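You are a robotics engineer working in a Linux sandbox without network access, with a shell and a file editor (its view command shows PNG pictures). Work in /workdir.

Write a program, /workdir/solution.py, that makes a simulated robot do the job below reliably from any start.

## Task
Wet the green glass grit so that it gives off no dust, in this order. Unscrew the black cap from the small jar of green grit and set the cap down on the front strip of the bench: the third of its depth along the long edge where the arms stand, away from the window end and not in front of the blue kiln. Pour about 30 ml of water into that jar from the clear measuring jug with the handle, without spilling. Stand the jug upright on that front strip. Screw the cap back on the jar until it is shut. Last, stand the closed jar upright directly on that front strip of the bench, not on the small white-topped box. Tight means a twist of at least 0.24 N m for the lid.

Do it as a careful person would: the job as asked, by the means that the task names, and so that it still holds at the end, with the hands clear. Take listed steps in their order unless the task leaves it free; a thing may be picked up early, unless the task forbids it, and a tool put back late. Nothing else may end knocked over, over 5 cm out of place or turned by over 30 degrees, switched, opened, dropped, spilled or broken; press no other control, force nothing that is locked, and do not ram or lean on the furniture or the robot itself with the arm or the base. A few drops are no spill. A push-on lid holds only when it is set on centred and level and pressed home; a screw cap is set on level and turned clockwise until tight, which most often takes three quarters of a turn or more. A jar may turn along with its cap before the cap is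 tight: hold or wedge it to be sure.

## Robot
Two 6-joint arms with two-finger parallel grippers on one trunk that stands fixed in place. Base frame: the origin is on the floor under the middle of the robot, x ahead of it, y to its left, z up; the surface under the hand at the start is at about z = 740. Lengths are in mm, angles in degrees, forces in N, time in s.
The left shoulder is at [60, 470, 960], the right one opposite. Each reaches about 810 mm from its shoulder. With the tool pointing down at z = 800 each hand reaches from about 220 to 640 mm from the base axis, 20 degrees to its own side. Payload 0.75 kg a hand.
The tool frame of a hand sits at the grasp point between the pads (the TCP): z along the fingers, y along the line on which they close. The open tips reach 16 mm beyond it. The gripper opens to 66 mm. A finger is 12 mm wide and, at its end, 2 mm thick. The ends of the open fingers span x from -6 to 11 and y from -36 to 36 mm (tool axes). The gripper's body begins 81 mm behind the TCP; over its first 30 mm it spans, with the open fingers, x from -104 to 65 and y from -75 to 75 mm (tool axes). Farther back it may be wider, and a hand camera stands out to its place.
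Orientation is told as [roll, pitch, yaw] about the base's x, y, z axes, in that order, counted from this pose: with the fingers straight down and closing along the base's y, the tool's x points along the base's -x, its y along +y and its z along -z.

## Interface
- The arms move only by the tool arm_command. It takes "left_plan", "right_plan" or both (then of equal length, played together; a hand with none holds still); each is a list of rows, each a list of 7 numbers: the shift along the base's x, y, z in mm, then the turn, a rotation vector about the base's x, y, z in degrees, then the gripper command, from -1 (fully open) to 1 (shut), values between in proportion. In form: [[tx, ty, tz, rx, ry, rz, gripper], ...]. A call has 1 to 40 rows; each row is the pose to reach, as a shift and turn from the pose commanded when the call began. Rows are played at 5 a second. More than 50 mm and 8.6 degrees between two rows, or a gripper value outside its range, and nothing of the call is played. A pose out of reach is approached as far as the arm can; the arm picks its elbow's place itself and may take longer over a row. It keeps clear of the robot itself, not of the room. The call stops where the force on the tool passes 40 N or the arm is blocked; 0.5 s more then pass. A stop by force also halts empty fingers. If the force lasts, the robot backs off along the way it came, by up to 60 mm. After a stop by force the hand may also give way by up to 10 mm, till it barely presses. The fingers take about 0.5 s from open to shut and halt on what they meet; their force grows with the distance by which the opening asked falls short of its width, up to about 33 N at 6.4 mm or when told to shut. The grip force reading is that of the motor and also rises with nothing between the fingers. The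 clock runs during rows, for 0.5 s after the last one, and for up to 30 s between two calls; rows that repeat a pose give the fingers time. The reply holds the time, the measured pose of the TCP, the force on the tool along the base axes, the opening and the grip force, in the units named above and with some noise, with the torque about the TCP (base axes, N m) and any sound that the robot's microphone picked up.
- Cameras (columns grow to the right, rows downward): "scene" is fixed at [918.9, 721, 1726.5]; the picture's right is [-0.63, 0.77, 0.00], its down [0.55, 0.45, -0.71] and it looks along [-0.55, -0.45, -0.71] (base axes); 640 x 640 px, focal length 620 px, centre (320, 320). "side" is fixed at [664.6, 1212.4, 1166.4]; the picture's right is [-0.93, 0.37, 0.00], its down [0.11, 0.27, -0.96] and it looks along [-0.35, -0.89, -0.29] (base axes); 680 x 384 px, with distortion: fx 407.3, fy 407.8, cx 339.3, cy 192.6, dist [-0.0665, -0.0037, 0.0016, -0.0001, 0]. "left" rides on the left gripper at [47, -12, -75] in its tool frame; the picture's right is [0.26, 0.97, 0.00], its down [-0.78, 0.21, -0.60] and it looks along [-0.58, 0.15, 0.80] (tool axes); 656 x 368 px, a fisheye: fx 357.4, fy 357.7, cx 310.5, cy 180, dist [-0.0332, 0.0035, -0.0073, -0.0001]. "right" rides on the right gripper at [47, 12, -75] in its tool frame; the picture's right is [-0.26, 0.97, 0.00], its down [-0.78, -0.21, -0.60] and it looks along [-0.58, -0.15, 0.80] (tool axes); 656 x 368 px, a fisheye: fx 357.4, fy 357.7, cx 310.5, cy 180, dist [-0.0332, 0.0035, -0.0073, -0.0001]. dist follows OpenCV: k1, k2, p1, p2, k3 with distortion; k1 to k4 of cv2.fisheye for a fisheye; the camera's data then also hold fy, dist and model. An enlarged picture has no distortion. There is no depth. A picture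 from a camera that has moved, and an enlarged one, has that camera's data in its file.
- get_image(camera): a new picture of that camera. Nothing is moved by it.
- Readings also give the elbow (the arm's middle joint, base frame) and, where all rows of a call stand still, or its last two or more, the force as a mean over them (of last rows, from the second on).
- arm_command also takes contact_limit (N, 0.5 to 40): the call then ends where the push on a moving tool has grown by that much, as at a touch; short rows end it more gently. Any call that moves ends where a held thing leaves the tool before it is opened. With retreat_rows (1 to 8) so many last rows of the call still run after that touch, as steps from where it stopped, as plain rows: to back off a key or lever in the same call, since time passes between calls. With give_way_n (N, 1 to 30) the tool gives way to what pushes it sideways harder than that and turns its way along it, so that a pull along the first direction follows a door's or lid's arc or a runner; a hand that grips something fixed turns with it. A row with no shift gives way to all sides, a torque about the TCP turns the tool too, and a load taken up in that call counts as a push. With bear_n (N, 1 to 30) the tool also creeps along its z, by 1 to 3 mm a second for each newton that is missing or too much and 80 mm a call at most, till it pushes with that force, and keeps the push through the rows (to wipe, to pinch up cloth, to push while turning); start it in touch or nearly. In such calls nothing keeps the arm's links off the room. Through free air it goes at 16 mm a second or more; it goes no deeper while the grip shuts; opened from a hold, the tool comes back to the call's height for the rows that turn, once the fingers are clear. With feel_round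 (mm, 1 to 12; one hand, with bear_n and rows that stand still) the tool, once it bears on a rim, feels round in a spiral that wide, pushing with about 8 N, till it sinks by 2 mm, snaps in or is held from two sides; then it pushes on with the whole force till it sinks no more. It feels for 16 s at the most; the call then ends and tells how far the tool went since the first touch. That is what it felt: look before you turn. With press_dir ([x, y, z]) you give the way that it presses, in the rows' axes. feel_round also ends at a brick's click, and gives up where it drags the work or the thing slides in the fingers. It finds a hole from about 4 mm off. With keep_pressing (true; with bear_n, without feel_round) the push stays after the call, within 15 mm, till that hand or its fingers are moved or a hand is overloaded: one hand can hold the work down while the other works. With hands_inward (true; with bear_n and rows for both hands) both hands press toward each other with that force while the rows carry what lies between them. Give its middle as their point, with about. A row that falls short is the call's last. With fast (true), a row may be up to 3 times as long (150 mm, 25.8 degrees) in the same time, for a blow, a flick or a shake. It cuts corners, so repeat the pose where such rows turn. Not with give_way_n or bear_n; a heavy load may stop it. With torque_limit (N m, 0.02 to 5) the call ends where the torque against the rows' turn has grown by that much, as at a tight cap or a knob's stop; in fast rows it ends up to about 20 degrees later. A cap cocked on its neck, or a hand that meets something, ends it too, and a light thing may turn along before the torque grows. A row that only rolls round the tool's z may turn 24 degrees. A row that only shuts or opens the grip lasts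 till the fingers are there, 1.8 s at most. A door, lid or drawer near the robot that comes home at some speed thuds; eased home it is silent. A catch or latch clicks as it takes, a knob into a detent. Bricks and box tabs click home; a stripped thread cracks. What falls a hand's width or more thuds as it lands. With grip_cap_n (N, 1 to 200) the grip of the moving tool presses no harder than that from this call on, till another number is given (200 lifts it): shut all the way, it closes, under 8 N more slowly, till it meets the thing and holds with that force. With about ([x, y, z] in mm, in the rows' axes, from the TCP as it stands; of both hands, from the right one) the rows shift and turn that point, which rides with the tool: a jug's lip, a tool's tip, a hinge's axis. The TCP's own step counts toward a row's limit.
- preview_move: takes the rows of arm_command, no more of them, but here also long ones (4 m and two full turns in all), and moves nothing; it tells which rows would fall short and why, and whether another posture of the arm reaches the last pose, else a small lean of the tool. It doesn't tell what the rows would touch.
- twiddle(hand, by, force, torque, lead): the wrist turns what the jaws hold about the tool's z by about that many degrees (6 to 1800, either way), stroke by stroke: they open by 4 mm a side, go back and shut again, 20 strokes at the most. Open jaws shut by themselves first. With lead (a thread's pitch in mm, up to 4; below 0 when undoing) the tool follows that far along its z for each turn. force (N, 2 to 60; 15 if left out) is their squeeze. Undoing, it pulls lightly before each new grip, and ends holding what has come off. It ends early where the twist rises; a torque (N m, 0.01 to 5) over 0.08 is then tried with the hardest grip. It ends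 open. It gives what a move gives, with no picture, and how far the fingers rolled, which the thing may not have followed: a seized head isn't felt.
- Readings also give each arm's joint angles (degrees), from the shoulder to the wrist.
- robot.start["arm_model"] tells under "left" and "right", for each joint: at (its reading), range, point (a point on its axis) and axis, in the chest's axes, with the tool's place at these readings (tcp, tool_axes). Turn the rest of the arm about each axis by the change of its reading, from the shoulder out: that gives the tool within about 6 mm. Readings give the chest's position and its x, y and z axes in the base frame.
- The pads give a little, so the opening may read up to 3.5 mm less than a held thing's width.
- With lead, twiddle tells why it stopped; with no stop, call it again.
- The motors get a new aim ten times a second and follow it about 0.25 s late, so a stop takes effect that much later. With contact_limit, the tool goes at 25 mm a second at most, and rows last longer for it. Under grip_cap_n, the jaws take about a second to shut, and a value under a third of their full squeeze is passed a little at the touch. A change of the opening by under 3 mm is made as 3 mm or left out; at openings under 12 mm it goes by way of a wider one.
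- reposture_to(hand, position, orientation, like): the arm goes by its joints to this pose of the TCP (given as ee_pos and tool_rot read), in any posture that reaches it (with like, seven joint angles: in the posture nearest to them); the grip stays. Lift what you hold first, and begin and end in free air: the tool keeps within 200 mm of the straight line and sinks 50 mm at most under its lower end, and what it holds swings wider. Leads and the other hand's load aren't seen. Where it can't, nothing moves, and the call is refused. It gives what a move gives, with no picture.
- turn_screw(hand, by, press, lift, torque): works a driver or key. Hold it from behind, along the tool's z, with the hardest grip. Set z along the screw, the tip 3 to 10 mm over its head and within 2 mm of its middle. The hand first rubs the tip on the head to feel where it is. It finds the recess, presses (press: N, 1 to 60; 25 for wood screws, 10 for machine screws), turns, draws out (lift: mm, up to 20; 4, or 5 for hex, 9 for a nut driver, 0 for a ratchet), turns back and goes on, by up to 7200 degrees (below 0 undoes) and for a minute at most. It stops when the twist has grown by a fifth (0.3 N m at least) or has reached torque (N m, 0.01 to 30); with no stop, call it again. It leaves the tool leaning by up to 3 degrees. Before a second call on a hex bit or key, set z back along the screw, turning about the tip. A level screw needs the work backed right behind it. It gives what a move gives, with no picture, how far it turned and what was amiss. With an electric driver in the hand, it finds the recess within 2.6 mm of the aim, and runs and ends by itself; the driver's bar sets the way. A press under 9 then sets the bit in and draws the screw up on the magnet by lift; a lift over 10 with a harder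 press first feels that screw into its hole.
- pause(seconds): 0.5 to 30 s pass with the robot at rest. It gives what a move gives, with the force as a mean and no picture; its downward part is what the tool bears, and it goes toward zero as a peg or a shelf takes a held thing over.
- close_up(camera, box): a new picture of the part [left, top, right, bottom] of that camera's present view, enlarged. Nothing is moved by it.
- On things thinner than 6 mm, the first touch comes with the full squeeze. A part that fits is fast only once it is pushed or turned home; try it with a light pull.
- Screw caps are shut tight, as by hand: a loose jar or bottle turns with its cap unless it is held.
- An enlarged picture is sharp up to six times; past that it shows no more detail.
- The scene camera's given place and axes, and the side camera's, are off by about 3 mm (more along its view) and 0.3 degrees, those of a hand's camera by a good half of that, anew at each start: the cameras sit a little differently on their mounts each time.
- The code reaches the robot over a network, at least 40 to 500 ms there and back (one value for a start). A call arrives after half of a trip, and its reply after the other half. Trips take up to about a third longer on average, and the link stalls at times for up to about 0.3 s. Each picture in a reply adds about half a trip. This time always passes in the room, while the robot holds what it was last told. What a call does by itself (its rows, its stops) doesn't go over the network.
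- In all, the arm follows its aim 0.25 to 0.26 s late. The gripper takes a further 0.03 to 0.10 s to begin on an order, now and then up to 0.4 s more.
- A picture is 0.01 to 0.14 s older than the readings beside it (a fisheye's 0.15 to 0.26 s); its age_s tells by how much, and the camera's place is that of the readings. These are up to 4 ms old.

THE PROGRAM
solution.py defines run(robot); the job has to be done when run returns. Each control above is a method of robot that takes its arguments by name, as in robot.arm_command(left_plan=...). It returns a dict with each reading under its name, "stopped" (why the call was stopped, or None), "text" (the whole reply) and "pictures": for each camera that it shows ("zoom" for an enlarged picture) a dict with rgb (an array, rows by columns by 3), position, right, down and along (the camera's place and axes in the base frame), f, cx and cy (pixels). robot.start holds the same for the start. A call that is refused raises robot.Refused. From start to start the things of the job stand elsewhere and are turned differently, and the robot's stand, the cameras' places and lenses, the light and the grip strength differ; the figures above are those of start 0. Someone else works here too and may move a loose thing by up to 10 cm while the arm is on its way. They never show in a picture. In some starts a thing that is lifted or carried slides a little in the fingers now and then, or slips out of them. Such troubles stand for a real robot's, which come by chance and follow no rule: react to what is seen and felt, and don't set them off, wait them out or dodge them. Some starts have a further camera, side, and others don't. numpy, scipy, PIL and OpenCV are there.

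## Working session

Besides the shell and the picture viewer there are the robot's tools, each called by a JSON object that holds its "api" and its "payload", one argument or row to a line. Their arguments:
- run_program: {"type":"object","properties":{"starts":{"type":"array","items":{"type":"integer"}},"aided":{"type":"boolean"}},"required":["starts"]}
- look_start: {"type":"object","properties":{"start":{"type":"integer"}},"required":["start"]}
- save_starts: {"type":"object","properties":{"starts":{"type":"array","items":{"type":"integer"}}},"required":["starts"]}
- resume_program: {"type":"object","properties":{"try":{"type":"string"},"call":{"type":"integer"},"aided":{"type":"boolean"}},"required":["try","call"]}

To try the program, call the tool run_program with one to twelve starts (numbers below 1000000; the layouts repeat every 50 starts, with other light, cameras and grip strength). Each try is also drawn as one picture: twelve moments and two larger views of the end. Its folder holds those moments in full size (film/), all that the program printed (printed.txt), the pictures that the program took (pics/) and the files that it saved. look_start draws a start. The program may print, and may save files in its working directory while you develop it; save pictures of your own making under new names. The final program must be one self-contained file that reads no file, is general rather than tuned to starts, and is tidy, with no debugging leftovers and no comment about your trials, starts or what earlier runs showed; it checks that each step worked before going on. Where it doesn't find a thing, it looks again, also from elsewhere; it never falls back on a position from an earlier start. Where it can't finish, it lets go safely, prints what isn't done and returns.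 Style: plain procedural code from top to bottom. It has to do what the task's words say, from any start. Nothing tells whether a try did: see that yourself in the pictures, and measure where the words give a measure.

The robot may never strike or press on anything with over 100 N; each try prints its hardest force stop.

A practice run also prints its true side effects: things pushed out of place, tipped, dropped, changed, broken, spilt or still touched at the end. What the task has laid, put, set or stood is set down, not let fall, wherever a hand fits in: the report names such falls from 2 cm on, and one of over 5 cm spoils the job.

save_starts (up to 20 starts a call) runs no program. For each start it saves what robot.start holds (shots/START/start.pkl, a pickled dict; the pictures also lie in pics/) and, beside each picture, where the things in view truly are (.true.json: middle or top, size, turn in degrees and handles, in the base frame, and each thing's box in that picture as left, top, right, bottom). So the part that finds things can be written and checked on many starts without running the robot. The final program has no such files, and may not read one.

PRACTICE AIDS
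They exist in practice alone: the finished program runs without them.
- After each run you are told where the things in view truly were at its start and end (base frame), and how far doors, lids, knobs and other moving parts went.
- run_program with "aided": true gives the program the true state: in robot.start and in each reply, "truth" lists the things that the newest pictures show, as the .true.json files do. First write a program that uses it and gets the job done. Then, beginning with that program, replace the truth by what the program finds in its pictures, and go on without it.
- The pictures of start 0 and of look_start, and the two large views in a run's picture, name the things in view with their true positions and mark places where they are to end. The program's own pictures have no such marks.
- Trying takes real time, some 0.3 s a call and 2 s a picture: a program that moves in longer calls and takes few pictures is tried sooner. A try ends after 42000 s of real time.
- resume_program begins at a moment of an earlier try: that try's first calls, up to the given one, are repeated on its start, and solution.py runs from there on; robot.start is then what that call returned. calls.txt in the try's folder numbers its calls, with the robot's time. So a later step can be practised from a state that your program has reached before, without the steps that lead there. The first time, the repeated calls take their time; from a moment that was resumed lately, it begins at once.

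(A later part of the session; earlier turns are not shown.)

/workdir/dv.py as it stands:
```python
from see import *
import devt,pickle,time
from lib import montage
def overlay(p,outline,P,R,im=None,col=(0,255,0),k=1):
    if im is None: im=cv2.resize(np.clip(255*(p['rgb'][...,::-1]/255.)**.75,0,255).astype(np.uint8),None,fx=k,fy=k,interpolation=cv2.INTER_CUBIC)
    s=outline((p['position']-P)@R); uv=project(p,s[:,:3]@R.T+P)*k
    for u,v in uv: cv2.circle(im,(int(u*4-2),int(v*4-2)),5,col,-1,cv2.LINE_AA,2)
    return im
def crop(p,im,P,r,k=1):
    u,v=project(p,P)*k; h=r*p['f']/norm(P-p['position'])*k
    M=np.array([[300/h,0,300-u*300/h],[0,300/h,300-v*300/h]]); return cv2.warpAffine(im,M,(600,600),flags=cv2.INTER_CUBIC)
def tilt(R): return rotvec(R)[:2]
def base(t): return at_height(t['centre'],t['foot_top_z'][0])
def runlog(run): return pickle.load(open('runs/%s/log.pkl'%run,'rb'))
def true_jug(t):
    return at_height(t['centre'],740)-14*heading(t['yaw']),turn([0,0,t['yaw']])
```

```bash
cd /workdir && cat see.py && cat t8.py
```

```text
from arm import *


def edge_field(picture, blur):
    """For each pixel, how clearly an edge runs through it, as a vector at twice the edge's angle."""
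    key = ('field', blur)
    if key not in picture:
        grey = cv2.GaussianBlur(np.log(picture['rgb'].astype(np.float32) + 15), (0, 0), .9)
        gx, gy = cv2.Sobel(grey, -1, 1, 0), cv2.Sobel(grey, -1, 0, 1)
        xx, yy, xy = (gx * gx).sum(2), (gy * gy).sum(2), (gx * gy).sum(2)
        total = xx + yy + 5 * np.median(xx + yy) + 1e-6
        picture[key] = cv2.GaussianBlur(np.dstack([(yy - xx) / total, -2 * xy / total]), (0, 0), blur)
    return picture[key]


def support(picture, points, tangents, slop):
    """How well the picture shows an edge along the tangent at each point, give or take slop millimetres."""
    distance = norm(points.reshape(-1, 3).mean(0) - picture['position'])
    blur = float(np.clip(round(slop * picture['f'] / distance), 1, 6))
    uv = project(picture, points)
    t = project(picture, points + .3 * tangents) - uv
    u, v, field = t[..., 0], t[..., 1], sample(edge_field(picture, blur), uv)
    return (field[..., 0] * (u * u - v * v) + field[..., 1] * 2 * u * v) / (u * u + v * v + 1e-12) * inside(picture, uv)


def arc(radius, z, first=0., last=355., n=72):
    a = np.linspace(first, last, n)
    return np.c_[radius * heading(a) + z * UP, heading(a + 90)]


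def line(start, end, n):
    start, end = np.array(start, float), np.array(end, float)
    return np.c_[np.linspace(start, end, n), np.tile((end - start) / norm(end - start), (n, 1))]


def visible_half(eye, radius):
    """The bearings between which an upright cylinder's wall faces the eye."""
    half = np.degrees(np.arccos(min(radius / max(norm(eye[:2]), 1e-3), 1)))
    return bearing(eye) - half, bearing(eye) + half


def cap_outline(eye):
    first, last = visible_half(eye, 22)
    return np.r_[arc(21.9, 12.5, last, first + 360, 50), arc(21.9, 12.3, first, last, 14), arc(22.1, .3, first, last, 30)]


def skirt_outline(eye):
    """What the hand at the jar sees of a cap just over it."""
    first, last = visible_half(eye, 22)
    sides = [line(22.1 * heading(a) + UP, 22.1 * heading(a) + 11 * UP, 10) for a in (first, last)]
    return np.concatenate([arc(22.1, .3, first, last, 50)] + sides)


def collar_outline(eye):
    first, last = visible_half(eye, 22)
    return np.r_[arc(22, 60, first, last, 30), arc(22, 61, last, first + 360, 30), arc(19, 61.2, first, last, 20),
                 arc(19, 60, last + 20, first + 340, 20)]


def near_collar_outline(eye):
    first, last = visible_half(eye, 22)
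    return np.r_[arc(22, 60, first - 10, last + 10, 50), arc(19, 61.2, first, last, 30)]


def jar_body_outline(eye):
    sides = [line(26 * heading(a) + 6 * UP, 26 * heading(a) + 44 * UP, 8) for a in visible_half(eye, 26)]
    return np.concatenate(sides + [arc(25, .5, *visible_half(eye, 26), 14)])


def open_jar_outline(eye):
    return np.r_[collar_outline(eye), jar_body_outline(eye)]


def shut_jar_outline(eye):
    return np.r_[cap_outline(eye - CAP_SEAT * UP) + np.r_[CAP_SEAT * UP, 0, 0, 0], collar_outline(eye)[:30],
                 jar_body_outline(eye)]


def curve(points):
    tangents = np.gradient(points, axis=0)
    return np.c_[points, tangents / np.linalg.norm(tangents, axis=1)[:, None]]


def jug_wall(z):
    return 50.3 + z * 9.7 / 145


def jug_body_outline(eye):
    """The jug's rim, sides and foot, as they look however it is turned."""
    sides = []
    for k in (0, 1):
        foot, top = (jug_wall(z) * heading(visible_half(eye, 50.3 + 9.7 / 145 * eye[2])[k]) + z * UP for z in (8, 130))
        sides.append(line(foot, top, 16))
    return np.concatenate([arc(59.3, 144.3, n=60), arc(49.8, 1, *visible_half(eye, 50), 14)] + sides)


def jug_outline(eye):
    """The jug in its own frame: z up from the foot, x toward the handle."""
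    phi = np.r_[np.arange(-180, -40, 7.), np.arange(-40, 40, 3.), np.arange(40, 180, 7.)]
    rim = curve((59.3 + 11.7 * np.exp(-(phi / 16.5) ** 2))[:, None] * heading(180 + phi) + 144.3 * UP)
    marks = [arc(jug_wall(z), z, -110, -104, 3) for z in (120.5, 107.3, 94, 80, 65.7, 50.7)]
    spine = np.r_[line([95, 0, 34], [95, 0, 116], 16), line([66, 0, 131.5], [84, 0, 131.5], 4)]
    across = np.cross(spine[:, 3:], spine[:, :3] - eye) * [5.5, 11, 5.5]
    across = np.c_[across / np.linalg.norm(across, axis=1)[:, None] * [5.5, 11, 5.5], 0 * across]
    return np.concatenate([rim, jug_body_outline(eye)[60:], spine + across, spine - across] + marks)


def fit(pictures, outline, P, R, spread):
    """Pose near (P, R) at which the outline best matches the pictures' edges, and the match from 0 to 1."""
    random, spread = np.random.default_rng(0), np.array(spread, float)
    mean, cov = np.zeros(6), np.diag(spread ** 2)
    for slop in (spread[:3].max() / 2.5, 0):
        shapes = [outline((picture['position'] - P - mean[:3]) @ turn(mean[3:]) @ R) for picture in pictures]
        for count in (600, 300, 200, 200, 150, 150, 150, 150):
            x = random.multivariate_normal(mean, cov, count) * (spread > 0)
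            axes = (Rotation.from_rotvec(x[:, 3:], degrees=True).as_matrix() @ R).transpose(0, 2, 1)
            score = np.mean([support(picture, shape[:, :3] @ axes + P + x[:, None, :3], shape[:, 3:] @ axes, slop).mean(1)
                             for picture, shape in zip(pictures, shapes)], 0)
            score -= (np.maximum(abs(x) / (spread + 1e-9) - 2.5, 0) ** 2).sum(1)
            best = x[np.argsort(-score)[:16]]
            cov = .75 * (best - mean).T @ (best - mean) / 16 + .15 * cov
            mean = best.mean(0)
        cov = 6 * cov + np.diag((spread * .03) ** 2)
    return P + mean[:3], turn(mean[3:]) @ R, float(score.max())


def scan(picture, outline, around, reach, step):
    """The likeliest places of an upright thing on a level grid around a point."""
    ticks = np.arange(-reach, reach + 1, step)
    grid = around + np.stack(np.meshgrid(ticks, ticks, [0.]), -1)[:, :, 0]
    score = np.zeros(grid.shape[:2])
    for i in range(0, len(ticks), 12):
        for j in range(0, len(ticks), 12):
            tile = grid[i:i + 12, j:j + 12]
            shape = outline(picture['position'] - tile.mean((0, 1)))
            score[i:i + 12, j:j + 12] = support(picture, tile[:, :, None] + shape[:, :3], shape[:, 3:], step / 2).mean(-1)
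    peaks = score == cv2.dilate(score, np.ones((7, 7)))
    return grid[peaks][np.argsort(-score[peaks])[:4]]


def locate(picture, outline, around, reach):
    """Place and match of a round, upright thing."""
    found = [fit([picture], outline, P, LEVEL, [2, 2, 1.5, 0, 0, 0]) for P in scan(picture, outline, around, reach, 2.5)]
    P, _, match = max(found, key=lambda f: f[2])
    return P, match


def locate_jug(picture, around, reach):
    """Foot, bearing of the handle and match of the standing jug."""
    found = []
    for P in scan(picture, jug_body_outline, around, reach, 4.):
        P = fit([picture], jug_body_outline, P, LEVEL, [3, 3, 3, 0, 0, 0])[0]
        turns = [turn(yaw * UP) for yaw in range(0, 360, 4)]
        R = max(turns, key=lambda R: match_at(picture, jug_outline, P, R, 1.5))
        found.append(fit([picture], jug_outline, P, R, [2, 2, 2, 0, 0, 2]))
    P, R, match = max(found, key=lambda f: f[2])
    return P, bearing(R[:, 0]), match


def match_at(picture, outline, P, R, slop=0.):
    shape = outline((picture['position'] - P) @ R)
    return float(support(picture, shape[:, :3] @ R.T + P, shape[:, 3:] @ R.T, slop).mean())


def box_outline(box):
    """Points along the edges of the box's white top, and the outward direction at each."""
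    t = np.linspace(-.92, .92, 24)
    points = [[55 * s, 85 * a, 0] for s in (1, -1) for a in t] + [[55 * a, 85 * s, 0] for s in (1, -1) for a in t]
    outward = np.repeat([[1., 0, 0], [-1, 0, 0], [0, 1, 0], [0, -1, 0]], len(t), 0)
    R = turn([0, 0, box[2]])
    return np.array(points) @ R.T + at_height(box, BOX_TOP), outward @ R.T


def fit_box(picture, camera, x, prior):
    """Refines x until camera(x) shows the box's top where the picture does; None if too little of it is seen."""
    points, outward = box_outline(S['box'])
    white = picture['rgb'].min(2).astype(np.float32)
    for reach in (14, 7, 3, 2):
        view = camera(x)
        uv = project(view, points)
        along = project(view, points + np.cross(UP, outward)) - uv
        n = along[:, ::-1] * [1, -1] / (np.linalg.norm(along, axis=1)[:, None] + 1e-9)
        n *= np.sign(((project(view, points + outward) - uv) * n).sum(1))[:, None]
        s = np.arange(-reach, reach + .01, .25)
        far, near, past, beyond = (sample(white, uv[:, None] + n[:, None] * (s + d)[:, None]) for d in (-3, -.8, .8, 2.5))
        level = np.percentile(sample(white, project(view, points - 6 * outward)), 80)
        drop = (near - past) * (far > .72 * level) * (beyond < .93 * far)
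        edge = uv + n * s[drop.argmax(1)][:, None]
        good = (drop.max(1) > .06 * level) & inside(picture, edge)

        def miss(x):
            return ((project(camera(x), points) - edge) * n).sum(1)[good]
        x = least_squares(lambda x: np.r_[miss(x), prior * x], x, loss='cauchy', f_scale=reach / 4).x
    good[good] = abs(miss(x)) < .8
    print('   box', np.round(x, 1), good.reshape(4, -1).sum(1))  # dev
    return x if good.reshape(4, -1).sum(1).min() >= 7 and good.sum() >= 50 else None


def sight_box(hand):
    """Measures the hand's true pose from the box in its picture and refits the arm's calibration."""
    picture, tcp = look(hand), pose(hand)[0]
    spread = 4 if S['sights'][hand] else 12
    points, outward = box_outline(S['box'])
    soft = cv2.GaussianBlur(picture['rgb'].min(2).astype(np.float32), (0, 0), 2)
    offsets = np.arange(-spread, spread + .1, .75) * picture['f'] / 57.3
    shifts = np.stack(np.meshgrid(offsets, offsets), -1).reshape(-1, 1, 2)
    best, seen = -np.inf, None
    for angle in np.arange(-spread, spread + .1, 2.):
        view = shifted(picture, 0, turn(angle * picture['along']), picture['position'])
        score = np.minimum(sample(soft, project(view, points - 5 * outward) + shifts)
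                           - sample(soft, project(view, points + 5 * outward) + shifts), 80).mean(1)
        if score.max() > best:
            best, seen = score.max(), project(view, points) + shifts[score.argmax()]

    def camera(x):
        return shifted(picture, x[:3], turn(x[3:]), tcp)
    prior = np.repeat([.02, .03], 3)
    x = least_squares(lambda x: np.r_[(project(camera(x), points) - seen).ravel() * .05, 3 * prior * x], np.zeros(6)).x
    x = fit_box(picture, camera, x, prior)
    if x is None or norm(x[:3]) > (14 if S['sights'][hand] else 45):
        return False
    P, R = forward(hand, joints(hand), S['errors'][hand])
    S['sights'][hand] = S['sights'][hand][-5:] + [(joints(hand), P + x[:3], turn(x[3:]) @ R)]

    def miss(errors):
        terms = []
        for q, P, R in S['sights'][hand]:
            p, r = forward(hand, q, errors)
            terms.append(np.r_[(p - P) / 2, rotvec(r @ R.T) / .4])
        return np.concatenate(terms[:-1] + [4 * terms[-1], errors / [.7, .7, .7, 3, 2, 5, 4, 4, 4, 6, 6, 4]])
    S['errors'][hand] = least_squares(miss, S['errors'][hand]).x
    return True
from dv import *
import json
from see import *
def greenness(picture):
    r,g,b=np.moveaxis(picture['rgb'].astype(np.float32)+10,2,0)
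    return np.clip(4*(g/np.maximum(r,b)-1.08),0,1)
def search_box(picture):
    grid = np.stack(np.meshgrid(np.arange(120, 680, 2.), np.arange(-480, 320, 2.), [BOX_TOP]), -1)[:, :, 0]
    white = np.log(sample(picture['rgb'].min(2).astype(np.float32), project(picture, grid)) + 20)
    green = cv2.dilate(cv2.blur(sample(greenness(picture), project(picture, grid + 15 * UP)), (15, 15)), np.ones((25, 25)))
    found = []
    for yaw in range(-90, 90, 5):
        points, outward = box_outline([0, 0, yaw])
        kernel = np.zeros((121, 121), np.float32)
        for side in (-1, 1):
            u, v = np.round((points + 5 * side * outward)[:, :2] / 2 + 60).astype(int).T
            kernel[v, u] = -side / len(points)
        score = cv2.filter2D(white, -1, kernel) * (.4 + np.minimum(2 * green, .6))
        found.append((score.max(), *grid.reshape(-1, 3)[score.argmax(), :2], yaw,green.ravel()[score.argmax()]))
    return max(found)
if __name__=='__main__':
  ims=[]
  for k in range(40):
    st=pickle.load(open(f'shots/{k}/start.pkl','rb')); p=st['pictures']['scene']
    import glob
    T=json.load(open(glob.glob(f'shots/{k}/pics/*scene.true.json')[0])); T=T if isinstance(T,list) else T['things']
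    b=[t for t in T if t['name']=='dark lens box']
    r=search_box(p); print(k,np.round(r,2),b[0]['centre'] if b else None,np.round(p['position']))
    ims.append(crop(p,p['rgb'][...,::-1],np.array([r[1],r[2]+150,790]),330))
  montage(ims,8,'view/a.png',240)
```

```bash
cd /workdir && cat job0.py && cat devt.py && cat dv.py
```

```text
from see import *
from devt import checkpoint
LIP=np.array([-71,0,144.3])
def true(name):
    if name not in S['truth']: look('scene')
    return S['truth'][name]
def find_jar(hand):
    look(hand); t=true('green frit jar'); S['jar']=at_height(t['centre'],t['foot_top_z'][0]); zoom(hand,S['jar']+45*UP,70); return S['jar']
def find_jug(hand):
    look(hand); t=true('measuring jug'); a=at_height(t['centre'],BENCH)-14*heading(t['yaw']); zoom(hand,a+80*UP,150); return a,t['yaw']
def find_cap(hand):
    look(hand); t=true('lid'); c=at_height(t['centre'],t['foot_top_z'][0]); zoom(hand,c+7*UP,50); return c
def hover(hand,point,back,z,spin=0.):
    c=course_to(hand,point)
    q,m=inverse(hand,at_height(point,z)-back*heading(c),aim(c,90,spin),np.array([joints(hand)[0],10,90,0,70,spin]))
    travel(hand,q)
def set_down(hand,P,R):
    move(hand,P+22*UP,R)
    for _ in range(3):
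        if not move(hand,P-3*UP,R,step=4,contact_limit=8) or pose(hand)[0][2]<P[2]+3: break
def survey():
    S['box']=np.r_[true('dark lens box')['centre'][:2],0]; box=at_height(S['box'],BOX_TOP)
    look('scene'); zoom('scene',box,150)
    hover('right',box,120,1056); sight_box('right'); find_jar('right')
    hover('left',box,240,1080); sight_box('left')
    x=box[0]+55; S['spot']=np.array([x,max(box[1]+265,470-np.sqrt(490**2-(x-60)**2)),BENCH])
    S['park']=np.array([box[0]+10,box[1]-165,BENCH])
def ready_jug():
    axis,yaw=find_jug('left')
    for _ in range(3):
        hover('left',axis,130,1070); axis,yaw=find_jug('left')
        want=course_to('left',S['spot'])+102
        if norm(axis-S['spot'])<25 and abs(wrap(yaw-want))<10: S['jug']=axis,yaw; return
        options=[]
        for side in (50,90,130,-50,-90,-130):
          for swing in (wrap(want-yaw),wrap(want-yaw)-360*np.sign(wrap(want-yaw))):
            for flip in (90,-90):
                A=axis+58*heading(yaw+side)+128*UP; B=S['spot']+58*heading(want+side)+128*UP
                spin=wrap(course_to('left',A)-(yaw+side+flip)); end=spin-swing+course_to('left',B)-course_to('left',A)
                far=max(norm((p-SHOULDER['left'])[:2]) for p in (A,B))
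                options.append((max(abs(spin),abs(end),140)+3*max(far,520)+.3*abs(swing)+.1*abs(spin),A,B,spin,end,swing))
        _,A,B,spin,end,swing=min(options,key=lambda o:o[0]); print(A,B,spin,end,swing)
        R=aim(course_to('left',A),90,spin)
        fingers('left',44,1)
        hover('left',A,0,A[2]+80,spin); look('left'); look('scene')
        move('left',A+40*UP,R,within=3); move('left',A,R,step=15)
        fingers('left',0,5); look('left')
        move('left',A+22*UP,R,step=10); look('left'); look('scene')
        centre=S['spot']+150*UP; arm_=B-S['spot']; R2=turn([0,0,swing])@R
        n=int(max(norm(S['spot']-axis)/25,1)); poses=[(A+22*UP+(S['spot']-axis)*s,turn([0,0,0])@R) for s in eased(n)]
        a=A-axis
        poses+=[(S['spot']+turn([0,0,swing*s])@a+22*UP,turn([0,0,swing*s])@R) for s in eased(int(abs(swing)/7)+1)]
        follow('left',through('left',poses)); look('left'); look('scene')
        set_down('left',B,R2); fingers('left',44)
        shift('left',90*UP); fingers('left',66,1); axis=S['spot']
def jar_pose(jar,back,up):
    R=aim(course_to('left',jar)+11,22,180)
    return jar+38*UP-(3+back)*R[:,2]+up*UP,R
def hold_jar():
    q,m=inverse('left',*jar_pose(S['jar'],90,120),np.array([66,25,90,70,-22,115.]))
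    if joints('left')[4]>0: reposture('left',q)
    else: travel('left',q)
    fingers('left',66,1)
    sight_box('left'); jar=find_jar('left')
    move('left',*jar_pose(jar,75,15)); jar=find_jar('left')
    move('left',*jar_pose(jar,45,0),within=2.5)
    move('left',*jar_pose(jar,0,0),step=12,within=2.5)
    fingers('left',0,5); look('left')
def let_go_jar():
    fingers('left',66); R=pose('left')[1]
    shift('left',-70*R[:,2]+10*UP,step=20); shift('left',-20*R[:,2]+130*UP)
def take_cap(cap,spin):
    hover('right',cap,0,cap[2]+100,spin); cap=find_cap('right')
    R=aim(course_to('right',cap),90,spin)
    move('right',cap+50*UP,R,within=2); cap=find_cap('right')
    move('right',cap+18*UP,R,step=10,within=2)
    fingers('right',0,5); look('right')
def open_jar():
    cap=find_cap('right'); take_cap(cap,160); look('left')
    roll('right',-16,step=2);  roll('right',-304,rise=3.5); look('left')
    shift('right',12*UP,step=4); look('left'); shift('right',35*UP); look('left'); look('right')
    spin=joints('right')[5]; P=S['park']+18*UP
    hover('right',P,0,925,spin); set_down('right',P,aim(course_to('right',P),90,spin))
    fingers('right',66); shift('right',80*UP); S['cap']=find_cap('right')
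def watch_pose():
    jar=S['jar']; R=aim(115,50); q,m=inverse('right',jar+105*UP-150*heading(115),R,np.array([15,15,105,40,60,-105.])); print(q,m)
    shift('right',110*UP); travel('right',q); sight_box('right'); find_jar('right')
def handle_pose(back,up):
    axis,yaw=S['jug']; R=aim(yaw-90,6)
    return axis+95*heading(yaw)+98*UP+(4-back)*R[:,2]+up*UP,R
def take_jug():
    fingers('left',36,1)
    travel('left',inverse('left',*handle_pose(60,130),np.array([30,5,150,5,-65,0.]))[0])
    move('left',*handle_pose(55,0),within=2.5); look('left'); look('right'); zoom('right',S['jug'][0]+70*UP,130)
    t=true('measuring jug'); S['jug']=at_height(t['centre'],BENCH)-14*heading(t['yaw']),t['yaw']
    move('left',*handle_pose(0,0),step=12,within=2.5); fingers('left',0,5); look('left')
    P,R=pose('left'); axis,yaw=S['jug']; S['hold']=R.T@(axis-P),R.T@turn([0,0,yaw])@turn([0,-2.5,0])
    S['stand']=P,R
    shift('left',25*UP,step=8); look('left'); look('right')
def pour_pose(tilt,height,behind=9):
    psi=course_to('left',S['jar'])+107; J=turn([0,0,psi])@turn([0,-tilt,0]); p,r=S['hold']
    R=J@r.T; return S['jar']+(73+height)*UP+behind*heading(psi)-J@LIP-R@p,R
def bring_jug():
    shift('left',130*UP)
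    travel('left',inverse('left',*pour_pose(0,170),np.array([48,35,85,5,-25,0.]))[0],step=30)
    follow('left',through('left',[pour_pose(50*s,170-130*s) for s in eased(14)]))
    look('right'); zoom('right',S['jar']+130*UP,130); look('left')
    follow('left',through('left',[pour_pose(50+10*s,40-28*s) for s in eased(7)]))
    look('right'); zoom('right',S['jar']+130*UP,130); look('scene')
def pour():
    zoom('right',S['jar']+45*UP,65)
    for tilt in np.arange(61,69.1,.5):
        move('left',*pour_pose(tilt,9)); zoom('right',S['jar']+45*UP,65)
    move('left',*pour_pose(60,12),step=8,swing=2); zoom('right',S['jar']+45*UP,65)
def return_jug():
    follow('left',through('left',[pour_pose(60-60*s,12+158*min(1,s*1.15)) for s in eased(16)]))
    P,R=S['stand']; R=turn(2.5*R[:,2])@R
    travel('left',inverse('left',P+130*UP,R,np.array([30,5,140,5,-55,0.]))[0],step=30)
    set_down('left',P,R); fingers('left',36); look('left'); look('scene'); zoom('scene',S['jug'][0]+70*UP,120)
    shift('left',-60*R[:,2],step=15); shift('left',150*UP); look('right')
def close_jar():
    take_cap(S['cap'],-165); shift('right',170*UP); look('right')
    jar=S['jar']; hover('right',jar,0,960,-165); jar=find_jar('right'); R=aim(course_to('right',jar),90,-165)
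    move('right',jar+105*UP,R,within=1.5); look('left'); look('right')
    checkpoint('over')
    move('right',jar+83*UP,R,step=3); look('left')
    for k in range(11):
        roll('right',30,rise=-.3,step=6); look('left')
    checkpoint('turned')
def body():
    survey(); look('scene'); zoom('scene',S['spot']+70*UP,200); ready_jug(); look('scene'); zoom('scene',S['jug'][0]+70*UP,120); checkpoint('ready')
    hold_jar(); open_jar(); let_go_jar(); checkpoint('open')
    watch_pose(); take_jug(); checkpoint('jug'); bring_jug(); checkpoint('brought'); pour(); return_jug(); checkpoint('poured')
    shift('right',60*UP); hover('right',S['cap'],0,930,-165); hold_jar(); close_jar()
"""dev only: logging wrappers"""
import sys, pickle, traceback, numpy as np
import arm
from arm import S
LOG=[]
def install(*mods):
    raw_call, raw_look, raw_zoom = arm.call, arm.look, arm.zoom
    def call(control, **a):
        r=raw_call(control, **a); S['calls']=S.get('calls',0)+1
        if 'truth' in r:
            jars=[t for t in r['truth'] if t['name']=='lid']
            T={t['name']:t for t in r['truth'] if t['name']!='lid'}
            for t in jars:
                if t['centre'][0]<S.get('jarx',600)+200: T['lid']=t
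            S['truth']=T
        if control not in ('get_image','close_up'):
            h='left' if 'left_plan' in a or a.get('hand')=='left' else 'right'
            f=sys._getframe(1); names=[]
            while f and len(names)<3:
                if f.f_code.co_name not in ('follow','call'): names.append(f.f_code.co_name)
                f=f.f_back
            p,R=arm.pose(h)
            print('%3d %5.1f %s %-22s'%(S['calls'],r['t'],h[0],'<'.join(names[:2])),np.round(p,1),'q',arm.joints(h),'F',r[h+'_wrist_force'],r[h+'_wrist_torque'],'o',r[h+'_opening'])
            extra=[l for l in r['text'].split('\n') if not l.startswith(('left_','right_','chest','t:')) and 'joints allow' not in l and 'stops so far' not in l]
            if extra: print('   >>',extra)
            watch()
        return r
    def keep(cam,p):
        LOG.append(dict(tag=sys._getframe(2).f_code.co_name,camera=cam,call=S['calls'],picture=p,truth=S.get('truth'),errors=dict(S['errors']),box=S.get('box'),
            now={k:v for k,v in S['now'].items() if k not in('pictures','truth')},poses={h:arm.pose(h) for h in('left','right')})); watch()
    def look(c): p=raw_look(c); keep(c,p); return p
    def zoom(c,*a): p=raw_zoom(c,*a); keep(c+'_zoom',p); return p
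    for m in (arm,)+mods: m.call,m.look,m.zoom=call,look,zoom
LAST={}
def watch():
    o=''
    for n in ('green frit jar','lid','measuring jug','dark lens box'):
        t=S.get('truth',{}).get(n)
        if not t: continue
        v=[*t['centre'],t['yaw'],t['tilt']]
        if n not in LAST or np.abs(np.array(v)-LAST[n]).max()>1.5:
            LAST[n]=v; o+='  %s %s'%(n.split()[-1],[int(x) for x in v])
    if o: print('         true'+o)
def dev(body):
    np.set_printoptions(precision=1,suppress=True,linewidth=250)
    out,sys.stdout=sys.stdout,open('out.txt','w')
    st=S['robot'].start
    if 'truth' in st and 'truth' not in S:
        S['truth']={t['name']:t for t in st['truth'] if t['name']!='lid'}; S['jarx']=S['truth']['green frit jar']['centre'][0]
    try: body()
    except Exception:
        traceback.print_exc(file=sys.stdout); traceback.print_exc(file=out,limit=-2)
    sys.stdout.flush(); sys.stdout=out
    pickle.dump(LOG,open('log.pkl','wb'))
    pickle.dump({k:v for k,v in S.items() if k!='robot'},open('state.pkl','wb'))
def checkpoint(name):
    print('CHECKPOINT',name,S['calls'])
    pickle.dump({k:v for k,v in S.items() if k!='robot'},open('cp_%s.pkl'%name,'wb'))
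def restore(robot,run,name):
    S.update(pickle.load(open('/workdir/runs/%s/cp_%s.pkl'%(run,name),'rb')),robot=robot)
    if 'left_ee_pos' in robot.start: S['now']=robot.start
def offline(run,name=None):
    np.set_printoptions(precision=1,suppress=True,linewidth=250)
    S.update(pickle.load(open('/workdir/runs/%s/%s.pkl'%(run,'cp_'+name if name else 'state'),'rb')))
    return pickle.load(open('/workdir/runs/%s/log.pkl'%run,'rb'))
from see import *
import devt,pickle,time
from lib import montage
def overlay(p,outline,P,R,im=None,col=(0,255,0),k=1):
    if im is None: im=cv2.resize(np.clip(255*(p['rgb'][...,::-1]/255.)**.75,0,255).astype(np.uint8),None,fx=k,fy=k,interpolation=cv2.INTER_CUBIC)
    s=outline((p['position']-P)@R); uv=project(p,s[:,:3]@R.T+P)*k
    for u,v in uv: cv2.circle(im,(int(u*4-2),int(v*4-2)),5,col,-1,cv2.LINE_AA,2)
    return im
def crop(p,im,P,r,k=1):
    u,v=project(p,P)*k; h=r*p['f']/norm(P-p['position'])*k
    M=np.array([[300/h,0,300-u*300/h],[0,300/h,300-v*300/h]]); return cv2.warpAffine(im,M,(600,600),flags=cv2.INTER_CUBIC)
def tilt(R): return rotvec(R)[:2]
def base(t): return at_height(t['centre'],t['foot_top_z'][0])
def runlog(run): return pickle.load(open('runs/%s/log.pkl'%run,'rb'))
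def true_jug(t):
    return at_height(t['centre'],740)-14*heading(t['yaw']),turn([0,0,t['yaw']])
```

```bash
cd /workdir && cat runs/024_start0/solution.py && cat t5.py && cat t2.py && cat sheet.py lib.py
```

```text
import sys; sys.path.insert(0,'/workdir')
import arm, see, job0, devt
from fitting import *
def turn_about(hand,axis,angle,rise,step,**options):
    P,R=forward(hand,joints(hand),S['errors'][hand]); axis=axis+P-pose(hand)[0]
    n=int(abs(angle)/step)+1
    poses=[(axis+turn(-angle*s*UP)@(P-axis)+rise*s*UP,turn(-angle*s*UP)@R) for s in np.arange(1,n+1)/n]
    return follow(hand,through(hand,poses),**options)
def body():
    call=arm.call; look=arm.look; zoom=arm.zoom
    follow('left',[joints('left')])
    jar=S['jar']; R=aim(course_to('right',jar),90,-140)
    lp=look('left'); S['JL'],_,s=fit([lp],collar_outline,jar,np.eye(3),[2,2,1,0,0,0])
    p=look('right'); P,Rt=pose('right')
    C,Rc,s=fit([p],cap_outline,P-18*UP,np.eye(3),[2,2,2,2,2,0]); cap=Rt.T@(C-P); print('cap',cap,rotvec(Rc),s)
    J=S['JL']
    def tell(spread=1):
        P,Rt=pose('right'); lp=look('left')
        S['JL'],_,s0=fit([lp],near_collar_outline,S['JL'],np.eye(3),[1.5,1.5,1,0,0,0]); JL=S['JL']
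        Cl,_,s=fit([lp],skirt_outline,JL+P+Rt@cap-J,np.eye(3),[spread]*3+[0,0,0])
        print('   CAP by reading',P+Rt@cap-J,'by left',Cl-JL,round(s0,2),round(s,2),S['truth']['lid']['centre'],S['truth']['lid']['tilt'],S['truth']['green frit jar']['centre'])
        return P+Rt@cap-(Cl-JL),Cl-JL
    move('right',J+84*UP-R@cap,R,step=10); J,d=tell(2)
    for k in range(4):
        move('right',J+77.5*UP-R@cap,R,step=4)
        J,d=tell()
        out=heading(course_to('right',J))
        centre('right',cap,J+.4*out,.45)
        P,Rt=pose('right'); drop=(P+Rt@cap-J)[2]-67; print('   centred',P+Rt@cap-J)
        q=joints('right'); dq=np.eye(6)[1]*np.degrees(drop/norm((J-SHOULDER['right'])[:2]))
        follow('right',[q+dq*s for s in np.linspace(.15,1,7)])
        _,d=tell()
        if d[2]<71: break
        shift('right',25*UP,step=8)
    devt.checkpoint('seated')
    follow('right',[joints('right')])
    for stroke in range(3):
        stop=None
        while joints('right')[5]<150 and not stop:
            a=min(100,168-joints('right')[5])
            stop=roll('right',a,0,5,torque_limit=.35); tell()
        if stop: break
        fingers('right',58); roll('right',-200); look('left'); fingers('right',0,5)
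    devt.checkpoint('shut')
    for k in range(2):
        r=call('arm_command',right_plan=[[0,0,0,0,0,0,1]]*3); print(r['right_wrist_torque'])
        roll('right',8,step=1,torque_limit=.15,relax=False)
    follow('right',[joints('right')])
    fingers('right',58); look('left'); fingers('right',0,5); look('right')
    job0.let_go_jar(); look('right')
    shift('right',40*UP,step=10); look('right'); look('scene')
    P,R=pose('right'); goal=S['park']+(P[2]-40-806)*UP
    move('right',at_height(goal,P[2]),aim(course_to('right',goal),90,joints('right')[5]),step=20); look('right')
    job0.set_down('right',goal,pose('right')[1]); look('right')
    fingers('right',66); shift('right',100*UP); look('right')
def run(robot):
    devt.restore(robot,'016_start0','over'); devt.install(see,job0); devt.dev(body)
from arm import *
import pickle,vis
from lib import montage
L=pickle.load(open('runs/013_start34/log.pkl','rb'))
p=L[1]['picture']; a=np.radians(np.arange(0,360,6.))
def model(x,i):
    P1,T1=vis.ring(22,60,a); b=np.radians(bearing(p['position']-[376,-151,0])+np.arange(-70,70,5.)); P2,T2=vis.ring(25,1,b)
    return np.r_[P1,P2]+[x[0],x[1],806+x[2]],np.r_[T1,T2]
x=vis.fit([p],model,np.array([376,-151,0.])); print(x)
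im=vis.draw(p,model(x,0)[0])[::-1,::-1]
jar=np.array([x[0],x[1],806+x[2]])
def chart(p):
    t=bearing(p['position']-jar); z=np.arange(-2,50,.2)
    P=jar+23.5*heading(t+np.arange(-65,65.1,.5))[None]+z[:,None,None]*UP
    return sample(np.log(cv2.GaussianBlur(p['rgb'].astype(np.float32),(0,0),1)+8),project(p,P))
ref=chart(p); ims=[];ds=[]
for i in (1,6,8,10,12,14):
    c=chart(L[i]['picture']); 
    g=lambda c:c[...,1]
    W=np.eye(2,3,dtype=np.float32); cv2.findTransformECC(g(ref),g(c),W,cv2.MOTION_TRANSLATION); print(W[:,2])
    c=cv2.warpAffine(c,W,c.shape[1::-1],flags=cv2.INTER_LINEAR|cv2.WARP_INVERSE_MAP,borderMode=cv2.BORDER_REPLICATE)
    d=c-ref; ims.append(np.clip(np.exp(c[::-1,:,::-1])*1.5,0,255).astype(np.uint8)); ds.append(np.clip(128+400*d[::-1,:,::-1],0,255).astype(np.uint8))
montage(ims+ds+[im[130:600,130:560]],6,'view/a.png',310)
import numpy as np, json, glob
z=np.arange(2.8,144.3,.25)+.125; r=47.9+z*9.7/145
for zz in (19.2,35.2,50.7,65.7,80,94,107.3,120.5): print(zz,(np.pi*r**2*.25)[z<zz].sum()/1000)
def V(th,lip=(69,144.3)):
    t=np.radians(th); H=lip[1]*np.cos(t)-lip[0]*np.sin(t)
    u=np.clip((z*np.cos(t)-H)/np.sin(t)/r,-1,1)
    return (r*r*(np.arccos(u)-u*np.sqrt(1-u*u))).sum()*.25/1000
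print([(t,round(V(t)),round(V(t,(57.5,144.3)))) for t in range(56,90,2)])
for s in range(40):
    T=[]
    for f in glob.glob(f'shots/{s}/pics/*.true.json'):
        d=json.load(open(f)); T+= d['things'] if isinstance(d,dict) and 'things' in d else d
    T={t['name']:t for t in T}
    j=T['measuring jug']; a=T['green frit jar']['centre']; c=np.array(j['centre'][:2]); y=j['yaw']
    ax=c-14*np.array([np.cos(np.radians(y)),np.sin(np.radians(y))])
    print(s,a[:2],ax.round(),y,'dL',np.linalg.norm(ax-[60,470]).round(),'djar',(ax-a[:2]).round(), 'rel',round((y-np.degrees(np.arctan2(*(ax-[60,470])[::-1]))-90+180)%360-180))
import sys,pickle,cv2
from lib import montage
def sheet(run,sel=None,cols=3,size=520,out='view/a.png'):
    L=pickle.load(open(f'runs/{run}/log.pkl','rb')); ims=[]
    for i,e in enumerate(L):
        if sel is not None and not sel(i,e): continue
        im=e['picture']['rgb'][...,::-1].copy(); cv2.putText(im,f"{i} c{e['call']} {e['camera']} {e['tag']}",(4,20),0,.7,(0,255,255),2); ims.append(im)
    montage(ims,cols,out,size)
if __name__=='__main__':
    run=sys.argv[1]; sel=eval('lambda i,e:'+(sys.argv[2] if len(sys.argv)>2 else 'True'))
    sheet(run,sel,*[int(a) for a in sys.argv[3:5]])
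import numpy as np, cv2
from scipy.spatial.transform import Rotation as Rot
from scipy.optimize import least_squares
R0=np.diag([-1.,1.,-1.])
def rv(v): return Rot.from_rotvec(np.asarray(v,float),degrees=True).as_matrix()
def vr(R): return Rot.from_matrix(R).as_rotvec(degrees=True)
def pose(r,h): return np.array(r[h+'_ee_pos'],float), Rot.from_euler('xyz',r[h+'_tool_rot'],degrees=True).as_matrix()@R0
def rpy(R): return Rot.from_matrix(R@R0).as_euler('xyz',degrees=True)
def axes(p): return np.array([p['right'],p['down'],p['along']],float)
def proj(p,P):
    d=(np.asarray(P,float)-p['position'])@axes(p).T
    x,y,z=d[...,0],d[...,1],d[...,2]
    m=p.get('model')
    if m=='fisheye':
        r=np.hypot(x,y)+1e-9; t=np.arctan2(r,z); k=p['dist']
        td=t*(1+k[0]*t**2+k[1]*t**4+k[2]*t**6+k[3]*t**8); a,b=x*td/r,y*td/r
    else:
        a,b=x/z,y/z
        if m=='radial':
            k=p['dist']; r2=a*a+b*b; g=1+k[0]*r2+k[1]*r2*r2+k[4]*r2**3
            a,b=a*g+2*k[2]*a*b+k[3]*(r2+2*a*a), b*g+k[2]*(r2+2*b*b)+2*k[3]*a*b
    return np.stack([p['cx']+p['f']*a,p['cy']+p.get('fy',p['f'])*b],-1)
def ray(p,uv):
    uv=np.asarray(uv,float); a=(uv[...,0]-p['cx'])/p['f']; b=(uv[...,1]-p['cy'])/p.get('fy',p['f'])
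    m=p.get('model')
    if m=='fisheye':
        td=np.hypot(a,b)+1e-9; t=td.copy(); k=p['dist']
        for _ in range(8): t=td/(1+k[0]*t**2+k[1]*t**4+k[2]*t**6+k[3]*t**8)
        d=np.stack([a/td*np.sin(t),b/td*np.sin(t),np.cos(t)],-1)
    else:
        if m=='radial':
            k=p['dist']; a0,b0=a,b
            for _ in range(8):
                r2=a*a+b*b; g=1+k[0]*r2+k[1]*r2*r2+k[4]*r2**3
                a,b=(a0-2*k[2]*a*b-k[3]*(r2+2*a*a))/g,(b0-k[2]*(r2+2*b*b)-2*k[3]*a*b)/g
        d=np.stack([a,b,np.ones_like(a)],-1)
    d=d@axes(p); return d/np.linalg.norm(d,axis=-1,keepdims=True)
def hit(p,uv,z):
    d=ray(p,uv); return p['position']+d*((z-p['position'][2])/d[...,2])[...,None]
def fk(M,q,links=False):
    R=np.eye(3); t=np.zeros(3); pts=[]
    for a,c,q0,q1 in zip(M['axis'],M['point'],M['at'],q):
        c=np.array(c); pts.append(R@c+t)
        if not np.any(a): continue
        a=np.array(a)/np.linalg.norm(a); Q=rv(a*(q1-q0)); t=t+R@(c-Q@c); R=R@Q
    P=R@M['tcp']+t+[0,0,960]; T=R@np.array(M['tool_axes']).T
    return (P,T,np.array(pts)+[0,0,960]) if links else (P,T)
def ik(M,P,R,q0=None):
    idx=[0,1,3,4,5,6]; q0=np.array(M['at'] if q0 is None else q0,float); rg=np.array(M['range'])[idx]
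    def full(x): q=np.zeros(7); q[idx]=x; return q
    def f(x):
        p,T=fk(M,full(x)); return np.r_[p-P,3*vr(T@R.T)]
    s=least_squares(f,np.clip(q0[idx],rg[:,0]+.1,rg[:,1]-.1),bounds=(rg[:,0],rg[:,1]))
    return full(s.x),np.linalg.norm(s.fun)
def tool(head,down,roll=0):
    """heading of the fingers, their dip below level, roll about them (0: camera below/behind)"""
    return rv([0,0,head])@rv([0,down-90,0])@R0@rv([0,0,roll])
def loadpic(path):
    import json
    p=json.load(open(path[:-4]+'.json'))
    for k in ('position','right','down','along','dist'):
        if k in p: p[k]=np.array(p[k],float)
    p['rgb']=cv2.imread(path)[...,::-1].copy(); return p
def montage(ims,cols,path,size=None):
    ims=[cv2.imread(i) if isinstance(i,str) else i for i in ims]
    if size: ims=[cv2.resize(i,None,fx=size/i.shape[1],fy=size/i.shape[1],interpolation=cv2.INTER_AREA if size<i.shape[1] else cv2.INTER_CUBIC) for i in ims]
    w=max(i.shape[1] for i in ims); rows=[]
    for k in range(0,len(ims),cols):
        row=ims[k:k+cols]; h=max(i.shape[0] for i in row); o=np.zeros((h,w*cols,3),np.uint8)
        for j,i in enumerate(row): o[:i.shape[0],j*w:j*w+i.shape[1]]=i if i.ndim==3 else i[...,None]
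        rows.append(o)
    cv2.imwrite(path,np.vstack(rows))
class Bot:
    def __init__(s,robot):
        s.robot=robot; s.r=robot.start; s.grip={'left':-1,'right':-1}; s.log=[]
        s.cmd={h:pose(s.r,h) for h in ('left','right')}
    def pose(s,h): return pose(s.r,h)
    def shift(s,h,d=(0,0,0),turn=(0,0,0),step=30,dstep=6,hold=0,grip=None,ease=True,**kw):
        if grip is not None: s.grip[h]=grip
        d=np.array(d,float); turn=np.array(turn,float)
        n=int(max(1,np.ceil(np.linalg.norm(d)/step),np.ceil(np.linalg.norm(turn)/dstep)))
        if n>40-hold:
            s.shift(h,d/2,turn/2,step,dstep,0,**kw); return s.shift(h,d/2,turn/2,step,dstep,hold,**kw)
        rows=[[*map(float,d*k/n),*map(float,turn*k/n),s.grip[h]] for k in range(1,n+1)]
        s.r=s.robot.arm_command(**{h+'_plan':rows+[rows[-1]]*hold},**kw)
        s.cmd[h]=(s.cmd[h][0]+d,rv(turn)@s.cmd[h][1])
        if s.r['stopped']: print('STOP',s.r['stopped'])
        return s.r
    def go(s,h,P,R,fix=1,tol=1.0,**kw):
        for i in range(fix+1):
            p,T=s.pose(h); d=np.array(P)-p; t=vr(R@T.T)
            if i and np.linalg.norm(d)<tol and np.linalg.norm(t)<.5: break
            s.shift(h,d,t,**kw)
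            p,T=s.pose(h)
            print(h,i,'err',np.round(p-P,1),np.round(vr(T@R.T),1),'sag',np.round(p-s.cmd[h][0],1),np.round(vr(T@s.cmd[h][1].T),1),'q',s.r[h+'_joint angles'],'F',s.r[h+'_wrist_force'])
            if s.r['stopped']: break
    def pic(s,c,tag=None):
        r=s.robot.get_image(camera=c); p=r['pictures'][c]; s.log.append((tag,c,p,{k:v for k,v in s.r.items() if k not in('pictures','truth')},r.get('truth'))); return p
    def zoom(s,c,P,half,tag=None):
        p=s.last(c); u,v=proj(p,P); h=half*p['f']/np.linalg.norm(np.array(P)-p['position'])
        H,W=p['rgb'].shape[:2]
        r=s.robot.close_up(camera=c,box=[float(max(0,u-h)),float(max(0,v-h)),float(min(W,u+h)),float(min(H,v+h))]); z=r['pictures']['zoom']
        s.log.append((tag,c+'_zoom',z,{k:v for k,v in s.r.items() if k not in('pictures','truth')},r.get('truth'))); return z
    def last(s,c):
        p=dict(s.robot.start['pictures'][c]) if c in s.robot.start['pictures'] else None
        if c in('left','right'):
            P,R=s.pose(c); k=1 if c=='right' else -1
            A=np.array([[-.2588*k,.9659,0],[-.7766,-.2081*k,-.5946],[-.5743,-.1539*k,.8040]])@R.T
            p.update(position=P+R@[47,12*k,-75],right=A[0],down=A[1],along=A[2])
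        return p
    def save(s,name='log.pkl'):
        import pickle; pickle.dump((s.robot.start,s.log),open(name,'wb'))
```

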